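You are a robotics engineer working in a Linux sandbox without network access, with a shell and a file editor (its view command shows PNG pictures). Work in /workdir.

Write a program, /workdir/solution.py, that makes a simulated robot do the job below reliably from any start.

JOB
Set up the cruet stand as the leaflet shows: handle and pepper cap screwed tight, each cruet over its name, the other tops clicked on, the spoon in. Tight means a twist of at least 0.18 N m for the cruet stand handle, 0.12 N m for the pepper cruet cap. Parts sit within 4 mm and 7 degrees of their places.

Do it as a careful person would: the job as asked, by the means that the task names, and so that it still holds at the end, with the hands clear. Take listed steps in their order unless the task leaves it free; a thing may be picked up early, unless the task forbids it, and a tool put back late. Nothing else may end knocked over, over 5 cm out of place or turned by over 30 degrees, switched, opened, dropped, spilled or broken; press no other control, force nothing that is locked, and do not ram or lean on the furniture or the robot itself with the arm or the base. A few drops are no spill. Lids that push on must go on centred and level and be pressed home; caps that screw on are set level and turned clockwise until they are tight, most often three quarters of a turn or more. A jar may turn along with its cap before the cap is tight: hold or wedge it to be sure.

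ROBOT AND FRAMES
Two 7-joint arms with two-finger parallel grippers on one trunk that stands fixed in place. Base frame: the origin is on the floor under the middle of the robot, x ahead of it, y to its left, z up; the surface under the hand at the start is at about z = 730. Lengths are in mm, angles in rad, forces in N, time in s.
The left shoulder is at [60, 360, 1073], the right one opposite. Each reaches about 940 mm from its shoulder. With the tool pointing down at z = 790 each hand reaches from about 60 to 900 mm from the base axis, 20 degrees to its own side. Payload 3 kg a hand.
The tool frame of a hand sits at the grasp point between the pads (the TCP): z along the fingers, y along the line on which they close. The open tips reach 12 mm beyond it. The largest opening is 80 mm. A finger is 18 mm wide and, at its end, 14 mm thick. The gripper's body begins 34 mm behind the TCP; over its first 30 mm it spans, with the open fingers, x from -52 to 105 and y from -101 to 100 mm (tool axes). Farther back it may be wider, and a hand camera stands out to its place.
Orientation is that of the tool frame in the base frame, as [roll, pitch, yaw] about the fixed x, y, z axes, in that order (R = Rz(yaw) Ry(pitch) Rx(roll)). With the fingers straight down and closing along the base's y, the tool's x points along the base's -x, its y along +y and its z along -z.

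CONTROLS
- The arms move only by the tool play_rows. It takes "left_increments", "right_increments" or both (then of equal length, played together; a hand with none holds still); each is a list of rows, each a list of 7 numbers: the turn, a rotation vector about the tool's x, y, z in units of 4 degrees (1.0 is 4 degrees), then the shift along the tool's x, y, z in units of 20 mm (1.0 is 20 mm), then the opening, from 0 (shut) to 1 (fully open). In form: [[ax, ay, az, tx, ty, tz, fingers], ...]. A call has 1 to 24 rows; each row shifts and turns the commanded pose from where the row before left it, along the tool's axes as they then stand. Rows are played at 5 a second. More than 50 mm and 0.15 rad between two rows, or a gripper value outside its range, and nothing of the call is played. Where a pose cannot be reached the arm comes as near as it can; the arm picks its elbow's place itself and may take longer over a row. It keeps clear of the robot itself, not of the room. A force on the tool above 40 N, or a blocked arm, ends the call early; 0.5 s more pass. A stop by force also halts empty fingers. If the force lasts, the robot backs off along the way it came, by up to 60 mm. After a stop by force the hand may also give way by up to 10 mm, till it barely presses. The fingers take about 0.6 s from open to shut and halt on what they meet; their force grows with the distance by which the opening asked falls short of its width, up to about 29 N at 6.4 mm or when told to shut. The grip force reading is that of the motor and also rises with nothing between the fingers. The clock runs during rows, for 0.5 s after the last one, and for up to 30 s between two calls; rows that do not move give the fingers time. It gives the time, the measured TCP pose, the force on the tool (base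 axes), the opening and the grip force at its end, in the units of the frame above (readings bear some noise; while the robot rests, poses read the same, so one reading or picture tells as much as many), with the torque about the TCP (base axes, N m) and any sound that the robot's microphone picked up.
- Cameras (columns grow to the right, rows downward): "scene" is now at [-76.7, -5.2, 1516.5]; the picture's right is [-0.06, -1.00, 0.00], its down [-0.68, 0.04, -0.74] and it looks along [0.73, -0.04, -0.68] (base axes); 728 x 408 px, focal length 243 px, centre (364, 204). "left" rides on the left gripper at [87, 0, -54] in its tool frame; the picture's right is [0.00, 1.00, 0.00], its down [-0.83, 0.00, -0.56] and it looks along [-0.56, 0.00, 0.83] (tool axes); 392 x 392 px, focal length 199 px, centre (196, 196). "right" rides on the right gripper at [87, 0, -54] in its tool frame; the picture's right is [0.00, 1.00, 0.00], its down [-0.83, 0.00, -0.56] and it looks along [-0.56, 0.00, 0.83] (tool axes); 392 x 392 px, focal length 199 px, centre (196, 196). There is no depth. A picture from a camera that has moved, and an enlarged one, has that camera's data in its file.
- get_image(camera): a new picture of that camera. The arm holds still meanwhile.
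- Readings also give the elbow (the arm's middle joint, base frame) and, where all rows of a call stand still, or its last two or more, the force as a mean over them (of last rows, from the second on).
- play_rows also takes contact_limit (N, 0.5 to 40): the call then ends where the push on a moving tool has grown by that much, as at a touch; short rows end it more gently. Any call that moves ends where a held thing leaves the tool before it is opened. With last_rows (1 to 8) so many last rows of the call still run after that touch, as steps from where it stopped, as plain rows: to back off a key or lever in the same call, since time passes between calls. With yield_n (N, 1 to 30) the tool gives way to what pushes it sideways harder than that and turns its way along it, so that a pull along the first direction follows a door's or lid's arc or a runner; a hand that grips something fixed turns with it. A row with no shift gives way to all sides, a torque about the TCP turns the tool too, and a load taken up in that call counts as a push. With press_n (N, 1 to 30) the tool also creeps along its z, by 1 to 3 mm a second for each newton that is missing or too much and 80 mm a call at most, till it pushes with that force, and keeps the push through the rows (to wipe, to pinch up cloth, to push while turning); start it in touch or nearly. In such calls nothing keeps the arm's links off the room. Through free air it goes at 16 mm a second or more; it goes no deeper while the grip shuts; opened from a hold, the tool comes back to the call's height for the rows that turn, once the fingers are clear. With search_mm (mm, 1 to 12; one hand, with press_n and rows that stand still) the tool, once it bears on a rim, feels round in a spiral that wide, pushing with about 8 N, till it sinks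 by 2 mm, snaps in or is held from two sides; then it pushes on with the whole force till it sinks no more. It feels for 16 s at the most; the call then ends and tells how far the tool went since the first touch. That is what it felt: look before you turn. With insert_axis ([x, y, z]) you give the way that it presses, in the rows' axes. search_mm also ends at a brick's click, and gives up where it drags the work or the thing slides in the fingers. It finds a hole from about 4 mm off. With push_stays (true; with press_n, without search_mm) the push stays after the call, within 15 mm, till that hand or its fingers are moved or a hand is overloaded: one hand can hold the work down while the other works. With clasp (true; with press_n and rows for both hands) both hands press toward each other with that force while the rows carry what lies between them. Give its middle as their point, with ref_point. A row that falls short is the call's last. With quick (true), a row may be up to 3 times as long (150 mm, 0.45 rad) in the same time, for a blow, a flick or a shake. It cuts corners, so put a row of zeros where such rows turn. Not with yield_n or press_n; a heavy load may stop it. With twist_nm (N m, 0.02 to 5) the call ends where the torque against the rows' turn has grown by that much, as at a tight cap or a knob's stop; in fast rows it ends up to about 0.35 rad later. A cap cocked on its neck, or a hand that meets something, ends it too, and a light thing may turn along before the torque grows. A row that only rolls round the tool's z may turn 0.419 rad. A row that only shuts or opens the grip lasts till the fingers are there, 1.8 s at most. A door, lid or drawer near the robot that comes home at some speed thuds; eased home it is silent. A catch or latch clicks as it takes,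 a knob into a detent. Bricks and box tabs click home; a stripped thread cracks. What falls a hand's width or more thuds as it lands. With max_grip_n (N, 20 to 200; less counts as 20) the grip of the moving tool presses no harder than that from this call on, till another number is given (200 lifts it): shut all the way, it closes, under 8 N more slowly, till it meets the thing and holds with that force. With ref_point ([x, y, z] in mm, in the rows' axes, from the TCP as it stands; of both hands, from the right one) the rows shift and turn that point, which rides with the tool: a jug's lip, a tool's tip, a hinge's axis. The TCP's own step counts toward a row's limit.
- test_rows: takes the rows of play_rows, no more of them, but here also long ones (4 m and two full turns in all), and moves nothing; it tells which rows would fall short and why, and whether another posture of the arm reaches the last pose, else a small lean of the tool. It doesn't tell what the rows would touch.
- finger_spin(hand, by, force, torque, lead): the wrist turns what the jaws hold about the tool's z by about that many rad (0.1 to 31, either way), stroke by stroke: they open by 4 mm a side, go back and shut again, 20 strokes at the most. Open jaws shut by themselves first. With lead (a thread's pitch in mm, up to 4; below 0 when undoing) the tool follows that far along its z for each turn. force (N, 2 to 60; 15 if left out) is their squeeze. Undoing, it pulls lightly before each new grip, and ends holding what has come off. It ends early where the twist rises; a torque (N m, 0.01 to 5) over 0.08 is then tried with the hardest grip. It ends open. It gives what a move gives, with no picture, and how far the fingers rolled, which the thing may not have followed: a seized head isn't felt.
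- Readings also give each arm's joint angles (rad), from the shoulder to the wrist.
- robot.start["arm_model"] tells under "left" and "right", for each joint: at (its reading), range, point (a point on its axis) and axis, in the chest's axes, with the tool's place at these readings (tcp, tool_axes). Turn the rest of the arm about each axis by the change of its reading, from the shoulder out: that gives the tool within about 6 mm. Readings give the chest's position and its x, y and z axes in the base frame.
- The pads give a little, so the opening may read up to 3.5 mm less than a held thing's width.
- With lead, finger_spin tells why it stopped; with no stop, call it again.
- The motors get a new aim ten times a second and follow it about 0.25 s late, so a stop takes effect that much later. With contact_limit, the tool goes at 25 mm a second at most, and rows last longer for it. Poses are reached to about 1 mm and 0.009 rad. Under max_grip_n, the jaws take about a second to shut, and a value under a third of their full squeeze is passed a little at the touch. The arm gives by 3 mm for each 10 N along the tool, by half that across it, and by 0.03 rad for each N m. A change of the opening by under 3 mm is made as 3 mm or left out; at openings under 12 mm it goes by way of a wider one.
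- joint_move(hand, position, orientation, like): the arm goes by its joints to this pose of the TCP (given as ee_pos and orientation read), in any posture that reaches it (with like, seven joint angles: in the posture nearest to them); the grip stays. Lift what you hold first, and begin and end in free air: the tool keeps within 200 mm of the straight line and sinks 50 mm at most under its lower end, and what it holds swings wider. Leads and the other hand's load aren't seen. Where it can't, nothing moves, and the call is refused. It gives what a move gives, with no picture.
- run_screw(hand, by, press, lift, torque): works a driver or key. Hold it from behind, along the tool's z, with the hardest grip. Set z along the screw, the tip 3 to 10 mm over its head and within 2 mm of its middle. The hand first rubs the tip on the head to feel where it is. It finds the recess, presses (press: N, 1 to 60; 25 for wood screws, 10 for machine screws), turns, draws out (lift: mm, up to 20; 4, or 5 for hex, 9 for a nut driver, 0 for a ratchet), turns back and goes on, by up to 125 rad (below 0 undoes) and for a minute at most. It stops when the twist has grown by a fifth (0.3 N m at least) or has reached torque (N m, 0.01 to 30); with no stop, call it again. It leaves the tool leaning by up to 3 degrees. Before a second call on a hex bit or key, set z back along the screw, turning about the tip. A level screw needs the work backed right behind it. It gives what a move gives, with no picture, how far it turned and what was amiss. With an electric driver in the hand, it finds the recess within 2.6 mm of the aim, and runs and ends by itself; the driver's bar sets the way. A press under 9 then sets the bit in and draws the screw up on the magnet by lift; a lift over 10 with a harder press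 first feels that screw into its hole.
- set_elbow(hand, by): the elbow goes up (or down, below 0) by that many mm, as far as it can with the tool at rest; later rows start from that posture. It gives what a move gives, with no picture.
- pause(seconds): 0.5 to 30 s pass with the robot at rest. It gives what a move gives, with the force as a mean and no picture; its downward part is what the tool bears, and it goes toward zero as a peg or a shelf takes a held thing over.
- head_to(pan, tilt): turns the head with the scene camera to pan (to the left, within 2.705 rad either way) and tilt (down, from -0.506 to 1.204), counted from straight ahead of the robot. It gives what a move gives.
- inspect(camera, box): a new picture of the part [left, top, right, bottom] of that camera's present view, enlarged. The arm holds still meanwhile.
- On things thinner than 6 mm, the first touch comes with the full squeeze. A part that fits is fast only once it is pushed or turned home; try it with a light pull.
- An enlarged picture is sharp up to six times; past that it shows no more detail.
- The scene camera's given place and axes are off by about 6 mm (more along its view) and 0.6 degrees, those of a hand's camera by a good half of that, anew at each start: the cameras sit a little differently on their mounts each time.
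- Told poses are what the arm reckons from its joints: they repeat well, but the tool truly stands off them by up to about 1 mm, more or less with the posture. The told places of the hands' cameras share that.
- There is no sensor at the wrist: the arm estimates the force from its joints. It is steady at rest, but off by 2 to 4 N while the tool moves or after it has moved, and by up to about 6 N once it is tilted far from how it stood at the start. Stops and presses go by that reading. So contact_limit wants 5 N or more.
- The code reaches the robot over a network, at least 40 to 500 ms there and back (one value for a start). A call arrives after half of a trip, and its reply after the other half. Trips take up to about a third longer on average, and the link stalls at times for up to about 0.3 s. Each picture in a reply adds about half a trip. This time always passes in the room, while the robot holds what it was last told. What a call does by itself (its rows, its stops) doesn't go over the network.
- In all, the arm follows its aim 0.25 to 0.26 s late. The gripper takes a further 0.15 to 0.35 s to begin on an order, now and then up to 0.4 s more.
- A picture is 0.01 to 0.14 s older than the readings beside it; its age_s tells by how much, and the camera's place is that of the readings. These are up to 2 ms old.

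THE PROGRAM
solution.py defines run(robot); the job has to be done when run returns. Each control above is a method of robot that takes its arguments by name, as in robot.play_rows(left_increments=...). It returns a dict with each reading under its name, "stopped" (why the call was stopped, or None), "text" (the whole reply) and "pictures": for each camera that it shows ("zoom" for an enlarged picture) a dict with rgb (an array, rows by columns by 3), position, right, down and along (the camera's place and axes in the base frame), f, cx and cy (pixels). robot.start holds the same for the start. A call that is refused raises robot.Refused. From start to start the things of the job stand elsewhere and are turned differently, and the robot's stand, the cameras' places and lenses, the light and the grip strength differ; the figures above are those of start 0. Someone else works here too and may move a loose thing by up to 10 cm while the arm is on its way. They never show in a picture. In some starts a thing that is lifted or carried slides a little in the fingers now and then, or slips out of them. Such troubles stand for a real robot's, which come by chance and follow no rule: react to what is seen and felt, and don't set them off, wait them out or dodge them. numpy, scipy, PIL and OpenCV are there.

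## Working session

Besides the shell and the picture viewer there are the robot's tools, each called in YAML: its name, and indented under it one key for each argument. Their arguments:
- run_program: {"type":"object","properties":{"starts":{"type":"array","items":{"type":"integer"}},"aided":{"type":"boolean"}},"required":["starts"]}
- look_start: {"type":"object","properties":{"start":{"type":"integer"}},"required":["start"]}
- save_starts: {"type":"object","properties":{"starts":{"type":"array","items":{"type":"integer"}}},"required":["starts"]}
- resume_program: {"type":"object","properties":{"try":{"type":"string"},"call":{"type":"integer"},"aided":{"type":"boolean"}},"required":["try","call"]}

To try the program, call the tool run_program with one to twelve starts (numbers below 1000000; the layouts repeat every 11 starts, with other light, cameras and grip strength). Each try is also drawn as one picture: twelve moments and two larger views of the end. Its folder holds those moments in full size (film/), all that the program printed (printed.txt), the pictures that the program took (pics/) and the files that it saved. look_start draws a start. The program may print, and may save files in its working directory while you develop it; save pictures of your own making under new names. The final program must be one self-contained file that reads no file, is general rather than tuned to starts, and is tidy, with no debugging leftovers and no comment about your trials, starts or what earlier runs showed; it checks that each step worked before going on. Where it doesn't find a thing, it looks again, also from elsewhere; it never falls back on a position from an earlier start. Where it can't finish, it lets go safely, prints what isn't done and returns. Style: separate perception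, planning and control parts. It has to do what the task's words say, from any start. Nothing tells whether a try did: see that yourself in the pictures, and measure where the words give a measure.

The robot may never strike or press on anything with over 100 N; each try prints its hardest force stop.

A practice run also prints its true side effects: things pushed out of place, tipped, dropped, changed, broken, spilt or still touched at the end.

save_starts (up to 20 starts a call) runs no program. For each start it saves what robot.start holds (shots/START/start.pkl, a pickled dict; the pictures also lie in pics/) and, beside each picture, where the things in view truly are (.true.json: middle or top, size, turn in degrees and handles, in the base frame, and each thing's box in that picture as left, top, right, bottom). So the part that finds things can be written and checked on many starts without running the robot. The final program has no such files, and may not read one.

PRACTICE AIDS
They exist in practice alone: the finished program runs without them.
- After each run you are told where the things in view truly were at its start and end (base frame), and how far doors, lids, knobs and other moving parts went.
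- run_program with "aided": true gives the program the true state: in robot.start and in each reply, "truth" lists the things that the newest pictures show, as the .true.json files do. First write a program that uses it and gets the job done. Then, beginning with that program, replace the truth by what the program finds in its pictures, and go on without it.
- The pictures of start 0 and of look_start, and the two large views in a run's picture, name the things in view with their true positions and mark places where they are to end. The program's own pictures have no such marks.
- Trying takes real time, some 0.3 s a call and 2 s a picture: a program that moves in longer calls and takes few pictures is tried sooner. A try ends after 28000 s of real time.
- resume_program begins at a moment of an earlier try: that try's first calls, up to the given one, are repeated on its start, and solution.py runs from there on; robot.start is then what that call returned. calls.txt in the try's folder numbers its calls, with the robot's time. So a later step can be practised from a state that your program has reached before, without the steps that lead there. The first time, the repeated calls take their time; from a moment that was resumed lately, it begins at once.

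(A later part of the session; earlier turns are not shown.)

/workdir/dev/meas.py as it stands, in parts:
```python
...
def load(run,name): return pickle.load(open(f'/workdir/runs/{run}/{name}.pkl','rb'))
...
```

```bash
cd /workdir; ls; ls src tmp dev; wc -l src/*.py; cat tmp/run.py; cat runs/022_start22/printed.txt | head -30
```

```text
dev
mont.py
pics
runs
shots
solution.py
src
start0
tmp
dev:
base0.py
exp0.py
kin0.py
meas.py

src:
a_geometry.py
b_parts.py
kin.py

tmp:
a.png
b.png
cal.py
cal0.npy
k.py
m.py
run.py
  315 src/a_geometry.py
  120 src/b_parts.py
   66 src/kin.py
  501 total

import pickle
def run(robot):
    st=robot.start; K={h:Kinematics(st,h) for h in ('left','right')}; data={'views':[],'truth':{}}
    mount={}
    def tool(r,h): return pose_of(Rotation.from_euler('xyz',r[h+'_orientation']).as_matrix(),r[h+'_ee_pos'])
    def cam(p): return pose_of(np.stack([p['right'],p['down'],p['along']],1),p['position'])
    for h in K: mount[h]=inverse(tool(st,h))@cam(st['pictures'][h])
    last={'r':st}
    def note(r):
        for t in r.get('truth',[]): data['truth'][t['name']]=t
    note(st)
    def go(h,T):
        q,m,_=K[h].best(T,near=np.array(last['r'][h+'_joint angles']))
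        if m[0]<0.05: print('unreachable',h,T[:3,3].round()); return False
        try: last['r']=robot.joint_move(hand=h,position=T[:3,3].tolist(),orientation=Rotation.from_matrix(T[:3,:3]).as_euler('xyz').tolist(),like=q[0].tolist())
        except robot.Refused as e: print('refused',h,T[:3,3].round(),e); return False
        return True
    def snap(h,tag,P=None,rad=None):
        r=last['r']; T=tool(r,h); c=carry(inverse(T@mount[h]),P) if P is not None else None
        if P is None: a=robot.get_image(camera=h); p=a['pictures'][h]
        else:
            half=np.clip(199*rad/c[2],33,196); u=np.clip(196+199*c[:2]/c[2],half,392-half)
            a=robot.inspect(camera=h,box=[*(u-half),*(u+half)]); p=a['pictures']['zoom']
        note(a); data['views'].append(dict(tag=tag,hand=h,tool=T,opening=r[h+'_gripper_width'],pic=dict(p)))
    def looking(h,P,az,lean,roll,dist,off=10):
        T=pointing(az,lean,roll); C=T@mount[h]; ray=np.cos(np.radians(off))*C[:3,2]-np.sin(np.radians(off))*C[:3,1]
        return placed(T,P-dist*ray-C[:3,3])
    for h,s in (('left',1),('right',-1)):
        go(h,placed(pointing(0,20,180),(640,s*300,1150))); snap(h,'first')
    B=np.array([*data['truth']['cruet stand base']['centre'][:2],742.])
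    for h,s in (('left',1),('right',-1)):
        o='right' if h=='left' else 'left'
        go(o,placed(pointing(0,20,180),(500,-s*450,1150)))
        for cx,cy in ((-20,330),(-70,70)):
            T=pointing(-s*10,20,180); T=placed(T,B+[cx,s*cy,470]-(T@mount[h])[:3,3]); go(h,T)
            for x in (-110,120):
                for y in (110,380): snap(h,'survey',B+[x,s*y,0],165)
            if cy==70: snap(h,'cal',B+[0,0,14],85)
        for az,lean,roll,d in ((-s*20,30,180,260),(-s*85,40,180,270),(s*15,55,180,270),(-s*70,10,0,300),(0,0,0,300),(-s*30,5,180,260)):
            if go(h,looking(h,B+[0,0,14],az,lean,roll,d)): snap(h,'cal',B+[0,0,14],80)
    r=robot.test_rows(right_increments=[[0,0,0,0,0,-2,1],[0,0,10,3,0,0,1]]); print(r)
    r=robot.test_rows(right_increments=[[0,0,0,0,0,-2,1],[0,0,0,30,0,0,1]]); print(r)
    pickle.dump(data,open('data.pkl','wb'))
{'stopped': None, 'text': 'every row is in reach', 'every row is in reach': '', 'truth': [{'name': 'cruet stand base', 'centre': [741.0, -47.0, 782.0], 'size': [148.0, 148.0, 80.0], 'yaw': -91.0, 'tilt': 0, 'foot_top_z': [742.0, 822.0]}, {'name': 'cruet ring frame', 'centre': [839.0, -381.0, 752.0], 'size': [104.0, 104.0, 21.0], 'yaw': 88.0, 'tilt': 0, 'foot_top_z': [742.0, 763.0]}, {'name': 'oil cruet', 'centre': [793.0, 218.0, 784.0], 'size': [38.0, 38.0, 84.0], 'yaw': -1.0, 'tilt': 0, 'foot_top_z': [742.0, 826.0]}, {'name': 'vinegar cruet', 'centre': [622.0, 205.0, 784.0], 'size': [38.0, 38.0, 84.0], 'yaw': -77.0, 'tilt': 0, 'foot_top_z': [742.0, 826.0]}, {'name': 'pepper cruet', 'centre': [873.0, 84.0, 777.0], 'size': [38.0, 38.0, 70.0], 'yaw': 131.0, 'tilt': 0, 'foot_top_z': [742.0, 812.0]}, {'name': 'mustard cruet', 'centre': [870.0, -26.0, 774.0], 'size': [38.0, 38.0, 64.0], 'yaw': 7.0, 'tilt': 0, 'foot_top_z':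 [742.0, 806.0]}, {'name': 'mustard spoon', 'centre': [851.0, -253.0, 751.0], 'size': [17.0, 17.0, 68.0], 'yaw': -92.0, 'tilt': 95, 'foot_top_z': [739.0, 764.0]}, {'name': 'cruet stand handle', 'centre': [665.0, -277.0, 749.0], 'size': [48.0, 18.0, 115.0], 'yaw': 36.0, 'tilt': 92, 'foot_top_z': [735.0, 763.0]}, {'name': 'oil stopper', 'centre': [705.0, 306.0, 752.0], 'size': [23.0, 23.0, 37.0], 'yaw': 164.0, 'tilt': 82, 'foot_top_z': [737.0, 768.0]}, {'name': 'vinegar stopper', 'centre': [765.0, 67.0, 752.0], 'size': [21.0, 21.0, 43.0], 'yaw': -2.0, 'tilt': 91, 'foot_top_z': [740.0, 765.0]}, {'name': 'pepper cruet cap', 'centre': [753.0, -216.0, 755.0], 'size': [34.0, 34.0, 26.0], 'yaw': 173.0, 'tilt': 0, 'foot_top_z': [742.0, 768.0]}, {'name': 'mustard cruet lid', 'centre': [603.0, -395.0, 750.0], 'size': [38.0, 38.0, 16.0], 'yaw': -141.0, 'tilt': 0, 'foot_top_z': [742.0, 758.0]}, {'name': 'green baize board', 'centre': [741.0, -47.0, 758.0], 'size': [740.0, 300.0, 56.0], 'yaw': -91.0, 'tilt': 0, 'foot_top_z': [730.0, 786.0]}, {'name': 'cruet stand leaflet', 'centre': [1077.0, -16.0, 863.0], 'size': [420.0, 193.0, 265.0], 'yaw': -105.0, 'tilt': 0, 'foot_top_z': [730.0, 995.0]}], 'pictures': {}}
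{'stopped': None, 'text': 'right hand would fall short: row 2 (row 2: the arm is stretched; short by 534.0 mm and 0.0 rad; no clear posture reaches the last pose from here)', 'right hand would fall short': 'row 2 (row 2: the arm is stretched; short by 534.0 mm and 0.0 rad; no clear posture reaches the last pose from here)', 'truth': [{'name': 'cruet stand base', 'centre': [741.0, -47.0, 782.0], 'size': [148.0, 148.0, 80.0], 'yaw': -91.0, 'tilt': 0, 'foot_top_z': [742.0, 822.0]}, {'name': 'cruet ring frame', 'centre': [839.0, -381.0, 752.0], 'size': [104.0, 104.0, 21.0], 'yaw': 88.0, 'tilt': 0, 'foot_top_z': [742.0, 763.0]}, {'name': 'oil cruet', 'centre': [793.0, 218.0, 784.0], 'size': [38.0, 38.0, 84.0], 'yaw': -1.0, 'tilt': 0, 'foot_top_z': [742.0, 826.0]}, {'name': 'vinegar cruet', 'centre': [622.0, 205.0, 784.0], 'size': [38.0, 38.0, 84.0], 'yaw': -77.0, 'tilt': 0, 'foot_top_z': [742.0, 826.0]}, {'name': 'pepper cruet', 'centre': [873.0, 84.0, 777.0], 'size': [38.0, 38.0, 70.0], 'yaw': 131.0, 'tilt': 0, 'foot_top_z': [742.0, 812.0]}, {'name': 'mustard cruet', 'centre': [870.0, -26.0, 774.0], 'size': [38.0, 38.0, 64.0], 'yaw': 7.0, 'tilt': 0, 'foot_top_z': [742.0, 806.0]}, {'name': 'mustard spoon', 'centre': [851.0, -253.0, 751.0], 'size': [17.0, 17.0, 68.0], 'yaw': -92.0, 'tilt': 95, 'foot_top_z': [739.0, 764.0]}, {'name': 'cruet stand handle', 'centre': [665.0, -277.0, 749.0], 'size': [48.0, 18.0, 115.0], 'yaw': 36.0, 'tilt': 92, 'foot_top_z': [735.0, 763.0]}, {'name': 'oil stopper', 'centre': [705.0, 306.0, 752.0], 'size': [23.0, 23.0, 37.0], 'yaw': 164.0, 'tilt': 82, 'foot_top_z': [737.0, 768.0]}, {'name': 'vinegar stopper', 'centre': [765.0, 67.0, 752.0], 'size': [21.0, 21.0, 43.0], 'yaw': -2.0, 'tilt': 91, 'foot_top_z': [740.0, 765.0]}, {'name': 'pepper cruet cap',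 'centre': [753.0, -216.0, 755.0], 'size': [34.0, 34.0, 26.0], 'yaw': 173.0, 'tilt': 0, 'foot_top_z': [742.0, 768.0]}, {'name': 'mustard cruet lid', 'centre': [603.0, -395.0, 750.0], 'size': [38.0, 38.0, 16.0], 'yaw': -141.0, 'tilt': 0, 'foot_top_z': [742.0, 758.0]}, {'name': 'green baize board', 'centre': [741.0, -47.0, 758.0], 'size': [740.0, 300.0, 56.0], 'yaw': -91.0, 'tilt': 0, 'foot_top_z': [730.0, 786.0]}, {'name': 'cruet stand leaflet', 'centre': [1077.0, -16.0, 863.0], 'size': [420.0, 193.0, 265.0], 'yaw': -105.0, 'tilt': 0, 'foot_top_z': [730.0, 995.0]}], 'pictures': {}}
```

```bash
cd /workdir; cat src/a_geometry.py; cat src/b_parts.py; cat src/kin.py
```

```text
"""Sets up a cruet stand with two arms and their hand cameras.

The program has five parts: geometry and the shapes of the things, perception
(outlines of those shapes fitted to pictures), planning (grasps, put-down spots
and ways that keep clear of everything), control (the robot's calls) and the job
itself.  Lengths are in mm, angles in degrees unless a name says otherwise, and
poses are 4 x 4 matrices in the base frame.
"""
from collections import namedtuple

import cv2
import numpy as np
from scipy.ndimage import maximum_filter
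from scipy.optimize import least_squares
from scipy.spatial import cKDTree
from scipy.spatial.transform import Rotation

# =============================================================================
# Geometry
# =============================================================================

X, Y, UP = np.eye(3)


def unit(v):
    v = np.asarray(v, float)
    return v / (np.linalg.norm(v, axis=-1, keepdims=True) + 1e-12)


def dot(a, b):
    return (a * b).sum(-1)


def pose_of(rotation=np.eye(3), position=(0, 0, 0)):
    rotation, position = np.asarray(rotation), np.asarray(position)
    pose = np.zeros(np.broadcast_shapes(rotation.shape[:-2], position.shape[:-1]) + (4, 4))
    pose[..., :3, :3], pose[..., :3, 3], pose[..., 3, 3] = rotation, position, 1
    return pose


def shift(*vector):
    return pose_of(position=np.hstack(vector))


def turn(axis, angle, about=(0, 0, 0)):
    """The turn by an angle (or several) round an axis through a point."""
    vector = np.multiply.outer(np.radians(angle), axis)
    rotation = Rotation.from_rotvec(vector).as_matrix()
    return pose_of(rotation, about - rotation @ np.asarray(about, float))


def inverse(pose):
    rotation = np.swapaxes(pose[..., :3, :3], -1, -2)
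    return pose_of(rotation, -(rotation @ pose[..., :3, 3:])[..., 0])


def carry(pose, points):
    return np.asarray(points) @ np.swapaxes(pose[..., :3, :3], -1, -2) + (
        pose[:3, 3] if pose.ndim == 2 else pose[..., None, :3, 3])


def aligning(a, b):
    """The shortest turn that takes direction a to direction b."""
    axis = np.cross(a, b)
    return turn(unit(axis) if np.linalg.norm(axis) > 1e-6 else X, angle_between(a, b))


def angle_between(a, b):
    return np.degrees(np.arccos(np.clip(dot(unit(a), unit(b)), -1, 1)))


def heading(vector):
    return np.degrees(np.arctan2(vector[..., 1], vector[..., 0]))


def wrap(angle, period=360.0):
    return (angle + period / 2) % period - period / 2


def step_between(a, b):
    """The shift (base axes) and the rotation vector (a's axes, rad) from pose a to pose b."""
    return b[:3, 3] - a[:3, 3], Rotation.from_matrix(a[:3, :3].T @ b[:3, :3]).as_rotvec()


def subdivide(poses, length, angle):
    """Poses along a chain of straight pieces, at most that far apart, without the first."""
    chain = []
    for a, b in zip(poses, poses[1:]):
        move, spin = step_between(a, b)
        count = int(np.ceil(max(np.linalg.norm(move) / length,
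                                np.degrees(np.linalg.norm(spin)) / angle, 1e-6)))
        parts = np.arange(1, count + 1)[:, None] / count
        chain.extend(pose_of(a[:3, :3] @ Rotation.from_rotvec(parts * spin).as_matrix(),
                             a[:3, 3] + parts * move))
    return np.array(chain)


def pointing(azimuth, lean, roll=0):
    """A tool whose fingers lean from straight down toward an azimuth.

    With roll 0 the camera is on the low, near side; with roll 180 on the high, far side.
    """
    return turn(UP, azimuth) @ turn(Y, 180 - np.asarray(lean)) @ turn(UP, roll)


def placed(pose, position):
    return pose_of(pose[..., :3, :3], position)


# =============================================================================
# Shapes
# =============================================================================

YELLOW, RED, BLACK, CREAM, BLUE, STEEL, WOOD, BAIZE, PAPER, CLEAR = range(10)

# Where two faces meet: point, direction, both normals, the way across, both colours, length.
Seams = namedtuple("Seams", "point tangent normal_a normal_b across colour_a colour_b length")
# What a camera sees of the seams: `inside` is the colour on the side that `outward` leaves.
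Outline = namedtuple("Outline", "point tangent outward inside length")


def joined(records):
    return type(records[0])(*map(np.concatenate, zip(*records)))


def selected(record, which):
    return type(record)(*(field[which] for field in record))


class Turned:
    """A round solid, from its profile: (radius, height, colour of the next stretch) points."""

    CELL, RIM = 0.25, 4.0

    def __init__(self, profile, place=np.eye(4)):
        self.place = place
        self.corners = np.array([p[:2] for p in profile], float)
        self.colours = []
        for p in profile[:-1]:
            self.colours.append(p[2] if len(p) > 2 else self.colours[-1])
        self.opaque = any(colour != CLEAR for colour in self.colours)
        self.low = np.array([0, self.corners[:, 1].min() - self.RIM])
        self.high = self.corners.max(0) + self.RIM
        cells = np.stack(np.meshgrid(*(np.arange(a, b + 1, self.CELL)
                                       for a, b in zip(self.low, self.high)), indexing="ij"), -1)
        nearest, inside = np.inf, False
        for a, b in zip(self.corners, np.roll(self.corners, -1, 0)):
            if a[0] or b[0]:
                along = np.clip((cells - a) @ (b - a) / (dot(b - a, b - a) + 1e-9), 0, 1)
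                nearest = np.minimum(nearest, np.linalg.norm(
                    cells - a - along[..., None] * (b - a), axis=-1))
            if a[1] != b[1]:
                crossing = a[0] + (cells[..., 1] - a[1]) * (b[0] - a[0]) / (b[1] - a[1])
                inside = inside ^ (((a[1] > cells[..., 1]) != (b[1] > cells[..., 1]))
                                   & (cells[..., 0] < crossing))
        self.table = np.where(inside, -nearest, nearest).astype(np.float32)

    def distance(self, points):
        flat = np.stack([np.hypot(points[..., 0], points[..., 1]), points[..., 2]], -1)
        near = np.clip(flat, self.low, self.high)
        cell = ((near - self.low) / self.CELL + 0.5).astype(int)
        value, beyond = self.table[cell[..., 0], cell[..., 1]], np.linalg.norm(flat - near, axis=-1)
        return np.where(beyond > 0, np.hypot(value, beyond), value)

    @staticmethod
    def spun(flat, angles):
        return np.stack([flat[0] * np.cos(angles), flat[0] * np.sin(angles),
                         np.full_like(angles, flat[1])], -1)

    def stations(self, spacing):
        """Points along the profile, with the number of their stretch and their length."""
        for i, (a, b) in enumerate(zip(self.corners, self.corners[1:])):
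            count = int(np.ceil(np.linalg.norm(b - a) / spacing))
            for k in range(count):
                yield a + (b - a) * (k + 0.5) / count, i, np.linalg.norm(b - a) / count

    def surface(self, spacing):
        rings = [*self.corners, *(flat for flat, _, length in self.stations(spacing)
                                  if length > spacing / 2)]
        return np.concatenate([
            self.spun(flat, np.linspace(0, 2 * np.pi, 1 + int(6.3 * flat[0] / spacing), False))
            for flat in rings])

    def seams(self):
        runs = unit(np.diff(self.corners, axis=0))
        normals = runs[:, ::-1] * [1, -1]
        closed = np.allclose(self.corners[0], self.corners[-1])
        found = []

        def add(flat, angles, tangent, a, b, spread, length):
            same = np.ones(len(angles))
            found.append(Seams(
                self.spun(flat, angles), tangent, self.spun(normals[a], angles - spread),
                self.spun(normals[b], angles + spread), self.spun(runs[a] + runs[b], angles),
                same.astype(int) * self.colours[a], same.astype(int) * self.colours[b],
                same * length))

        for i in range(0 if closed else 1, len(runs)):
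            radius = self.corners[i, 0]
            angles = np.linspace(0, 2 * np.pi, int(np.clip(3 * radius, 8, 90)), False)
            add(self.corners[i], angles, self.spun([1, 0], angles + np.pi / 2), i - 1, i, 0,
                2 * np.pi * radius / len(angles))
        angles = np.linspace(0, 2 * np.pi, 48, False)
        for flat, i, length in self.stations(2.5):
            if abs(runs[i, 1]) > 0.05:
                add(flat, angles, self.spun(runs[i], angles), i, i, np.pi / 48, length)
        return joined(found)


class Block:
    """A box between two corners."""

    opaque = True

    def __init__(self, low, high, colour=CLEAR, place=np.eye(4)):
        self.place = place @ shift(np.add(low, high) / 2)
        self.half, self.colour = np.abs(np.subtract(high, low)) / 2, colour

    def distance(self, points):
        out = np.abs(points) - self.half
        return np.linalg.norm(np.maximum(out, 0), axis=-1) + np.minimum(out.max(-1), 0)

    def surface(self, spacing):
        spacing = max(spacing, self.half.max() / 20)
        grid = np.stack(np.meshgrid(*(np.linspace(-h, h, 2 + int(2 * h / spacing))
                                      for h in self.half)), -1).reshape(-1, 3)
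        return grid[self.distance(grid) > -1e-6]

    def seams(self):
        found = []
        for along in range(3):
            tangent, a, b = np.roll(np.eye(3), -along, 0)
            count = int(np.clip(self.half[along], 1, 60))
            stations = (np.arange(count)[:, None] + 0.5) / count * 2 - 1
            for side_a, side_b in ((a, b), (a, -b), (-a, b), (-a, -b)):
                same = np.ones((count, 1))
                found.append(Seams(
                    (stations * tangent + side_a + side_b) * self.half, same * tangent,
                    same * side_a, same * side_b, same * (side_b - side_a),
                    *[np.full(count, self.colour)] * 2,
                    np.full(count, 2 * self.half[along] / count)))
        return joined(found)


class Shape:
    """A rigid thing made of solids; z is its axis and its foot is at z = 0."""

    def __init__(self, *solids, is_round=False):
        self.solids, self.is_round = solids, is_round
        self.frames = [inverse(solid.place) for solid in solids]
        self.points = np.concatenate([carry(s.place, s.surface(3.5)) for s in solids])
        self.centre = (self.points.min(0) + self.points.max(0)) / 2 * (UP if is_round else 1)
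        self.radius = np.linalg.norm(self.points - self.centre, axis=1).max()
        seams = []
        for solid in solids:
            own, rotation = solid.seams(), solid.place[:3, :3].T
            seams.append(Seams(carry(solid.place, own.point),
                               *(vector @ rotation for vector in own[1:5]), *own[5:]))
        self.seams = joined(seams)
        self.known_outlines = {}

    def distance(self, points, opaque_only=False):
        return np.min([solid.distance(carry(frame, points))
                       for solid, frame in zip(self.solids, self.frames)
                       if solid.opaque or not opaque_only], 0)

    def blocks(self, origins, rays, start=1.5):
        """Which of the rays run into the opaque part of the shape."""
        along = dot(self.centre - origins, rays)
        chord = self.radius ** 2 - dot(self.centre - origins, self.centre - origins) + along ** 2
        half = np.sqrt(np.maximum(chord, 0))
        reach, end = np.maximum(along - half, start), along + half
        hit = np.zeros(len(origins), bool)
        live = np.flatnonzero((chord > 0) & (reach < end))
        while len(live):
            gap = self.distance(origins[live] + reach[live, None] * rays[live], True)
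            hit[live[gap < -0.3]] = True
            reach[live] += np.maximum(gap, 1.5)
            live = live[~hit[live] & (reach[live] < end[live])]
        return hit

    def outline(self, eye):
        """The silhouettes and colour borders seen from a point in the shape's own frame."""
        s = self.seams
        ray = eye - s.point
        front_a, front_b = dot(ray, s.normal_a) > 0, dot(ray, s.normal_b) > 0
        rim = front_a != front_b
        border = front_a & front_b & (s.colour_a != s.colour_b)
        first = np.where(rim, front_a, s.colour_a < s.colour_b)
        outward = np.where(rim[:, None], s.normal_a + s.normal_b,
                           np.where(first[:, None], s.across, -s.across))
        keep = np.flatnonzero(rim | border)
        lines = selected(Outline(s.point, s.tangent, unit(outward),
                                 np.where(first, s.colour_a, s.colour_b), s.length), keep)
        ray, rim = unit(ray[keep]), rim[keep]
        hidden = self.blocks(lines.point, ray)
        hidden |= rim & self.blocks(lines.point + 0.6 * lines.outward, -ray)
        return selected(lines, ~hidden)

    def rough_outline(self, direction, count=48):
        """Some coloured points of the outline from afar; kept for the next time."""
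        spin = turn(UP, heading(direction) * self.is_round)[:3, :3]
        key = tuple(np.round(direction @ spin * 8))
        if key not in self.known_outlines:
            lines = self.outline(self.centre + 500 * unit(key))
            lines = selected(lines, lines.inside != CLEAR)
            total = np.cumsum(lines.length * np.linalg.norm(
                np.cross(lines.tangent, unit(key)), axis=1))
            marks = (np.arange(count) + 0.5) / count * total[-1]
            self.known_outlines[key] = selected(lines, np.searchsorted(total, marks))
        lines = self.known_outlines[key]
        return Outline(*(vector @ spin.T for vector in lines[:3]), *lines[3:])


Body = namedtuple("Body", "shape pose")


# =============================================================================
# The things of the job, and the gripper
# =============================================================================

PITCH = 28.28           # each name lies this far from the post, along and across the base
PLATE = 14.0            # height of the base's plate
BOARD_THICKNESS = 12.0
NAMES = {"oil cruet": (YELLOW, 1, 1), "pepper cruet": (BLACK, 1, -1),
         "mustard cruet": (CREAM, -1, 1), "vinegar cruet": (RED, -1, -1)}


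def spot(radius, colour, x, y, z):
    return Turned([(radius + 0.5, 0, STEEL), (radius, 0, colour), (0, 0)], shift(x, y, z))


def cruet(colour, level, *glass):
    filling = Turned([(0, 3, colour), (level, 3), (level, 40, CLEAR), (19.1, 40, colour),
                      (19.1, 50, CLEAR), (level, 50, colour), (0, 50)])
    return filling, Turned([(0, 0, CLEAR), (17.5, 0), (19, 1.5), (19, 52), *glass])


def stopper(colour, *head):
    return Turned([(0, 0, colour), (4.5, 0), (6.15, 1.7), (6.15, 12), (10, 12), (10, 14.5),
                   (5, 15.5), *head])


def cap(z=0.0):
    holes = [(0, 0)] + [(5.5 * np.cos(a), 5.5 * np.sin(a)) for a in np.arange(6) * np.pi / 3]
    return (Turned([(0, 12, STEEL), (14, 12), (14, 0), (17, 0), (17, 14), (15.5, 19.5),
                    (12, 23.5), (8, 26), (0, 26)], shift(0, 0, z)),
            *(spot(1.2, BLACK, x, y, z + 26) for x, y in holes[:1]))


def holder(inner, outer, height, x, y):
    return Shape(Turned([(inner, 0, WOOD), (outer, 0), (outer, height), (inner, height),
                         (inner, 0)]), is_round=True), shift(x, y, 0)


BOTTLE_NECK = (10.5, 68), (10.5, 84), (7.7, 84), (6.5, 82.5), (6.5, 68), (0, 68)
PEPPER = cruet(BLACK, 17, (13.5, 58), (13.5, 70), (0, 70))
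RING = [(19.7, 0, STEEL), (23.5, 0), (23.5, 9), (20.7, 9), (19.7, 8), (19.7, 0)]
BOW = [(19.4 + 3.8 * np.cos(a), 3.8 * np.sin(a), STEEL) for a in np.linspace(0, 2 * np.pi, 13)]

BASE = Shape(
    Turned([(0, 0, STEEL), (74, 0), (74, 6), (69, PLATE), (12, PLATE), (7.5, 22), (7.5, 38),
            (9, 45), (0, 45)]),
    Block((-5.5, -5.5, 45), (5.5, 5.5, 65), STEEL),
    Turned([(0, 65, STEEL), (3, 65), (3, 80), (0, 80)]),
    *(spot(17.85, colour, i * PITCH, j * PITCH, PLATE) for colour, i, j in NAMES.values()))
BOARD = Shape(Block((-150, -370, -BOARD_THICKNESS), (150, 370, 0), BAIZE))
HOLDERS = [holder(6.5, 14, 12, -55, 150), holder(6.5, 14, 12, -55, 225),
           holder(14.5, 20, 8, -57, -150), holder(5.3, 13, 44, -45, -315),
           holder(0, 2.5, 14, 100, -145)]

# anchor: a point deep in the part's colour.  bands: (from, to, radius) where it may be gripped.
# host and seat: what it goes on, and where.  depth: how far it goes in.
Part = namedtuple("Part", "shape colour anchor bands host seat depth")


def on_name(name, shape, anchor, *bands):
    colour, i, j = NAMES[name]
    return Part(Shape(*shape, is_round=True), colour, (0, 0, anchor), bands, "base",
                shift(i * PITCH, j * PITCH, PLATE), 40)


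PARTS = {
    "frame": Part(
        Shape(Block((-10.3, -10.3, 0), (10.3, 10.3, 21), STEEL),
              *(Turned(RING, shift(i * PITCH, j * PITCH, 0)) for _, i, j in NAMES.values())),
        STEEL, (0, 8, 20), [(9.5, 21, 10.3)], "base", shift(0, 0, 45), 35),
    "handle": Part(
        Shape(Turned([(0, 0, STEEL), (9, 0), (9, 22), (6.2, 28), (4.9, 36), (4.9, 55), (7.5, 66),
                      (3, 75), (0, 75)]),
              Turned(BOW, shift(0, 0, 92) @ turn(X, 90))),
        STEEL, (0, 0, 45), [(1, 22, 9), (34, 56, 4.9)], "base", shift(0, 0, 66), 14),
    "oil cruet": on_name("oil cruet", cruet(YELLOW, 16.5, *BOTTLE_NECK), 30,
                         (2, 52, 19.1), (68, 84, 10.5)),
    "vinegar cruet": on_name("vinegar cruet", cruet(RED, 16.5, *BOTTLE_NECK), 30,
                             (2, 52, 19.1), (68, 84, 10.5)),
    "pepper cruet": on_name("pepper cruet", PEPPER, 30, (2, 52, 19.1), (58, 70, 13.5)),
    "mustard cruet": on_name(
        "mustard cruet", [Turned([(0, 0, CREAM), (17.5, 0), (19, 1.5), (19, 64), (15.5, 64),
                                  (14.5, 63), (14.5, 35, CLEAR), (0, 35)])], 30, (2, 64, 19)),
    "oil stopper": Part(
        Shape(stopper(YELLOW, (8.7, 18.5), (11.5, 24.5), (11.5, 31), (6, 37), (0, 37)),
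              is_round=True),
        YELLOW, (0, 0, 27), [(24.5, 31, 11.5)], "oil cruet", shift(0, 0, 72), 12),
    "vinegar stopper": Part(
        Shape(stopper(RED, (10.5, 19), (10.5, 29), (2, 43), (0, 43)), is_round=True),
        RED, (0, 0, 24), [(19, 29, 10.5)], "vinegar cruet", shift(0, 0, 72), 12),
    "pepper cap": Part(Shape(*cap(), is_round=True), STEEL, (0, 0, 22), [(0, 14, 17)],
                       "pepper cruet", shift(0, 0, 60), 10),
    "mustard lid": Part(
        Shape(Turned([(5.2, 0, BLUE), (13, 0), (14, 1), (14, 5), (19, 5), (19, 14), (17, 16),
                      (7, 16), (5.2, 14.2), (5.2, 0)]), is_round=True),
        BLUE, (0, 0, 10), [(5, 14, 19)], "mustard cruet", shift(0, 0, 59), 5),
    "spoon": Part(
        Shape(Turned([(0, 0, STEEL), (1.5, 0), (4.2, 5), (4.2, 10), (1.7, 18), (1.7, 34),
                      (4.8, 37), (4.8, 42.5, CREAM), (8.5, 42.5), (8.5, 44.5), (6.4, 47),
                      (6.8, 64), (3, 68), (0, 68)]), is_round=True),
        CREAM, (0, 0, 55), [(47, 64, 6.7)], "mustard lid", shift(0, 0, -26.5), 42.5),
}
CAPPED = PARTS["pepper cruet"]._replace(shape=Shape(*PEPPER, *cap(60), is_round=True),
                                        bands=[(2, 52, 19.1), (60, 74, 17)])

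# In the tool frame; the finger is the one on the +y side, with its pad at y = 0.
FINGER = [Block((-9, 0, -6), (9, 14, 12)), Block((-10, 0.5, -14), (10, 20, -6)),
          Block((-10.5, 1, -34), (10.5, 27, -14))]
PALM = [Block((-21, -101, -70), (21, 101, -34)), Block((-32, -101, -107), (32, 101, -70)),
        Block((-52, -17, -77), (0, 17, -43)), Block((70, -20, -80), (105, 20, -45)),
        Block((0, -10, -100), (80, 10, -70)), Block((-44, -90, -165), (44, 90, -107))]
FINGER_SHAPE, PALM_SHAPE = Shape(*FINGER), Shape(*PALM)


def gripper_bodies(tool, opening):
    return [Body(PALM_SHAPE, tool),
            *(Body(FINGER_SHAPE, tool @ turn(UP, side) @ shift(0, opening / 2, 0))
              for side in (0, 180))]


class Kinematics:
    """The postures of one arm, in closed form for a row of angles of its last joint."""

    UPPER, FORE, BEND, OFFSET, HAND = 316.0, 384.0, 82.5, 88.0, 207.0

    def __init__(self, start, hand):
        model = start["arm_model"][hand]
        self.shoulder = np.add(start["chest position"], model["point"][0])
        self.limits = np.array(model["range"])
        self.signs = np.where((np.arange(7) % 2 == 0) & (hand == "left"), -1, 1)

    def postures(self, tools, count):
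        """Joint angles, room to the joints' limits, wrist, elbow and wrist axis of each."""
        def inner(a, b):
            return dot(a, b)[..., None]

        def swing(a, b, axis):
            return np.arctan2(inner(np.cross(a, b), axis), inner(a, b))

        x, y, z, tcp = (tools[:, None, :3, i] for i in range(4))
        q7 = np.linspace(*self.limits[6], count + 2)[None, 1:-1, None] * self.signs[6]
        side = np.sin(q7) * y - np.cos(q7) * x
        wrist = tcp - self.HAND * z - self.OFFSET * side - self.shoulder
        upper, fore = np.hypot(self.UPPER, self.BEND), np.hypot(self.FORE, self.BEND)
        stretch = (inner(wrist, wrist) - upper ** 2 - fore ** 2) / (2 * upper * fore)
        q4 = (np.arccos(np.clip(stretch, -1, 1)) + np.arctan2(self.BEND, self.UPPER)
              + np.arctan2(self.BEND, self.FORE))
        along = self.FORE + self.UPPER * np.cos(q4) + self.BEND * np.sin(q4)
        across = self.BEND * np.cos(q4) - self.UPPER * np.sin(q4) - self.BEND
        cosine = along / np.hypot(inner(wrist, z), inner(wrist, side))
        wrist_axis, found = np.cross(side, z), []
        for flip in (1, -1):
            q6 = np.arctan2(inner(wrist, side), inner(wrist, z))
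            q6 = (q6 + flip * np.arccos(np.clip(cosine, -1, 1)) + 1.5) % (2 * np.pi) - 1.5
            forearm = np.cos(q6) * z + np.sin(q6) * side
            normal = (wrist - along * forearm) / across
            elbow_axis = np.cross(forearm, normal)
            arm = np.cos(q4) * forearm - np.sin(q4) * normal
            q1, q2 = np.arctan2(arm[..., 1:2], arm[..., :1]), np.arccos(np.clip(arm[..., 2:], -1, 1))
            elbow = self.UPPER * arm + self.BEND * np.cross(elbow_axis, arm)
            for q1, q2 in ((q1, q2), (q1 - np.pi * np.sign(q1), -q2)):
                q3 = swing(np.concatenate([-np.sin(q1), np.cos(q1), 0 * q1], -1), elbow_axis, arm)
                q5 = swing(elbow_axis, wrist_axis, forearm)
                joints = np.concatenate([q1, q2, q3, q4, q5, q6, q7 + 0 * q1], -1) * self.signs
                room = np.minimum(joints - self.limits[:, 0], self.limits[:, 1] - joints).min(-1)
                room = np.minimum(room, q4[..., 0] - 0.55)
                found.append((joints, np.where(np.maximum(stretch, cosine)[..., 0] < 1, room, -1),
                              wrist + self.shoulder, elbow + self.shoulder, wrist_axis))
        return [np.concatenate(field, 1) for field in zip(*found)]

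    def best(self, tools, near=None, count=36):
        """The easiest posture for each tool pose: its joints, its room and balls round the arm."""
        tools = np.reshape(tools, (-1, 4, 4))
        joints, room, wrist, elbow, axis = self.postures(tools, count)
        strain = (np.abs(joints) @ [0.2, 0, 0.2, 0, 0.08, 0, 0] - 3 * np.minimum(room, 0.4)
                  - elbow[..., 2] / 500 + 20 * (room < 0.05))
        if near is not None:
            strain += 0.3 * np.abs(joints - near).sum(-1)
        pick = np.arange(len(tools)), strain.argmin(1)
        wrist, elbow, axis = wrist[pick], elbow[pick], axis[pick]
        balls = np.stack([*(tools[:, :3, 3] - back * tools[:, :3, 2] for back in (195, 245)),
                          wrist + 30 * axis, wrist - 30 * axis,
                          *(wrist + (elbow - wrist) * part for part in (0.2, 0.4, 0.7))], 1)
        return joints[pick], room[pick], balls
```

```bash
cd /workdir; cat mont.py; ls runs/022_start22 runs/022_start22/pics | head -80; python3 -c "
import pickle
d=pickle.load(open('runs/022_start22/data.pkl','rb'))
for v in d['views']: print(v['tag'],v['hand'],v['tool'][:3,3].round(),v['pic']['rgb'].shape,round(v['pic']['f']),v['pic'].keys() if v is d['views'][0] else '')
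"; cat runs/022_start22/calls.txt | tail -3
```

```text
#!/usr/bin/env python3
"""mont.py out cols scale files...  (rotate hand pictures with env ROT=1)"""
import sys, os, cv2, numpy as np
out, cols, sc = sys.argv[1], int(sys.argv[2]), float(sys.argv[3])
ims=[]
for f in sys.argv[4:]:
    im=cv2.imread(f)
    if os.environ.get('ROT') and im.shape[0]==im.shape[1]: im=im[::-1,::-1].copy()
    im=cv2.resize(im,None,fx=sc,fy=sc,interpolation=cv2.INTER_CUBIC if sc>1 else cv2.INTER_AREA)
    p=f.split('/')
    lab=os.path.basename(f)[:-4] if not os.environ.get('LONG') else '/'.join(p[-3:])[:-4].replace('/pics','')
    cv2.putText(im,lab,(3,12),0,0.42,(0,0,0),3); cv2.putText(im,lab,(3,12),0,0.42,(0,255,255),1)
    ims.append(im)
h=max(i.shape[0] for i in ims); w=max(i.shape[1] for i in ims)
rows=(len(ims)+cols-1)//cols
M=np.zeros((rows*h,cols*w,3),np.uint8)
for k,i in enumerate(ims):
    r,c=divmod(k,cols); M[r*h:r*h+i.shape[0],c*w:c*w+i.shape[1]]=i
cv2.imwrite(out,M)
runs/022_start22:
calls.txt
data.pkl
film
film.png
pics
printed.txt
solution.py

runs/022_start22/pics:
000_left.json
000_left.png
000_right.json
000_right.png
000_scene.json
000_scene.png
003_left.json
003_left.png
006_right.json
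006_right.png
009_zoom.json
009_zoom.png
010_zoom.json
010_zoom.png
011_zoom.json
011_zoom.png
012_zoom.json
012_zoom.png
015_zoom.json
015_zoom.png
016_zoom.json
016_zoom.png
017_zoom.json
017_zoom.png
018_zoom.json
018_zoom.png
019_zoom.json
019_zoom.png
021_zoom.json
021_zoom.png
024_zoom.json
024_zoom.png
026_zoom.json
026_zoom.png
029_zoom.json
029_zoom.png
031_zoom.json
031_zoom.png
034_zoom.json
034_zoom.png
038_zoom.json
038_zoom.png
039_zoom.json
039_zoom.png
040_zoom.json
040_zoom.png
041_zoom.json
041_zoom.png
043_zoom.json
043_zoom.png
044_zoom.json
044_zoom.png
045_zoom.json
045_zoom.png
046_zoom.json
046_zoom.png
047_zoom.json
047_zoom.png
049_zoom.json
049_zoom.png
052_zoom.json
052_zoom.png
054_zoom.json
054_zoom.png
057_zoom.json
057_zoom.png
059_zoom.json
059_zoom.png
062_zoom.json
062_zoom.png
first left [ 640.  300. 1150.] (392, 392, 3) 199 dict_keys(['position', 'right', 'down', 'along', 'f', 'cx', 'cy', 'age_s', 'rgb'])
first right [ 640. -300. 1150.] (392, 392, 3) 199 
survey left [ 660.  294. 1132.] (392, 392, 3) 556 
survey left [ 660.  294. 1132.] (392, 392, 3) 569 
survey left [ 660.  294. 1132.] (392, 392, 3) 490 
survey left [ 660.  294. 1132.] (392, 392, 3) 503 
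survey left [ 611.   36. 1132.] (392, 392, 3) 555 
survey left [ 611.   36. 1132.] (392, 392, 3) 568 
survey left [ 611.   36. 1132.] (392, 392, 3) 489 
survey left [ 611.   36. 1132.] (392, 392, 3) 501 
cal left [ 611.   36. 1132.] (392, 392, 3) 975 
cal left [672. -21. 926.] (392, 392, 3) 628 
cal left [732.  57. 920.] (392, 392, 3) 652 
cal left [603. -83. 887.] (392, 392, 3) 652 
cal left [714.  23. 966.] (392, 392, 3) 724 
cal left [704. -48. 976.] (392, 392, 3) 724 
cal left [746. -48. 940.] (392, 392, 3) 628 
survey right [ 659. -387. 1133.] (392, 392, 3) 554 
survey right [ 659. -387. 1133.] (392, 392, 3) 570 
survey right [ 659. -387. 1133.] (392, 392, 3) 487 
survey right [ 659. -387. 1133.] (392, 392, 3) 503 
survey right [ 609. -127. 1132.] (392, 392, 3) 555 
survey right [ 609. -127. 1132.] (392, 392, 3) 569 
survey right [ 609. -127. 1132.] (392, 392, 3) 488 
survey right [ 609. -127. 1132.] (392, 392, 3) 503 
cal right [ 609. -127. 1132.] (392, 392, 3) 973 
cal right [671. -72. 925.] (392, 392, 3) 626 
cal right [ 731. -152.  920.] (392, 392, 3) 652 
cal right [602.  -9. 887.] (392, 392, 3) 651 
cal right [ 717. -118.  966.] (392, 392, 3) 722 
cal right [704. -48. 976.] (392, 392, 3) 723 
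cal right [744. -44. 940.] (392, 392, 3) 627 
52 74.1 s inspect
53 74.2 s test_rows
54 74.2 s test_rows
```

```bash
cd /workdir; P=runs/022_start22/pics; ROT=1 python3 mont.py tmp/a.png 4 1 $P/003_left.png $P/006_right.png $P/009_zoom.png $P/010_zoom.png $P/011_zoom.png $P/012_zoom.png $P/015_zoom.png $P/017_zoom.png $P/038_zoom.png $P/039_zoom.png $P/040_zoom.png $P/041_zoom.png $P/019_zoom.png $P/021_zoom.png $P/026_zoom.png $P/029_zoom.png
```

```text
(no output)
```

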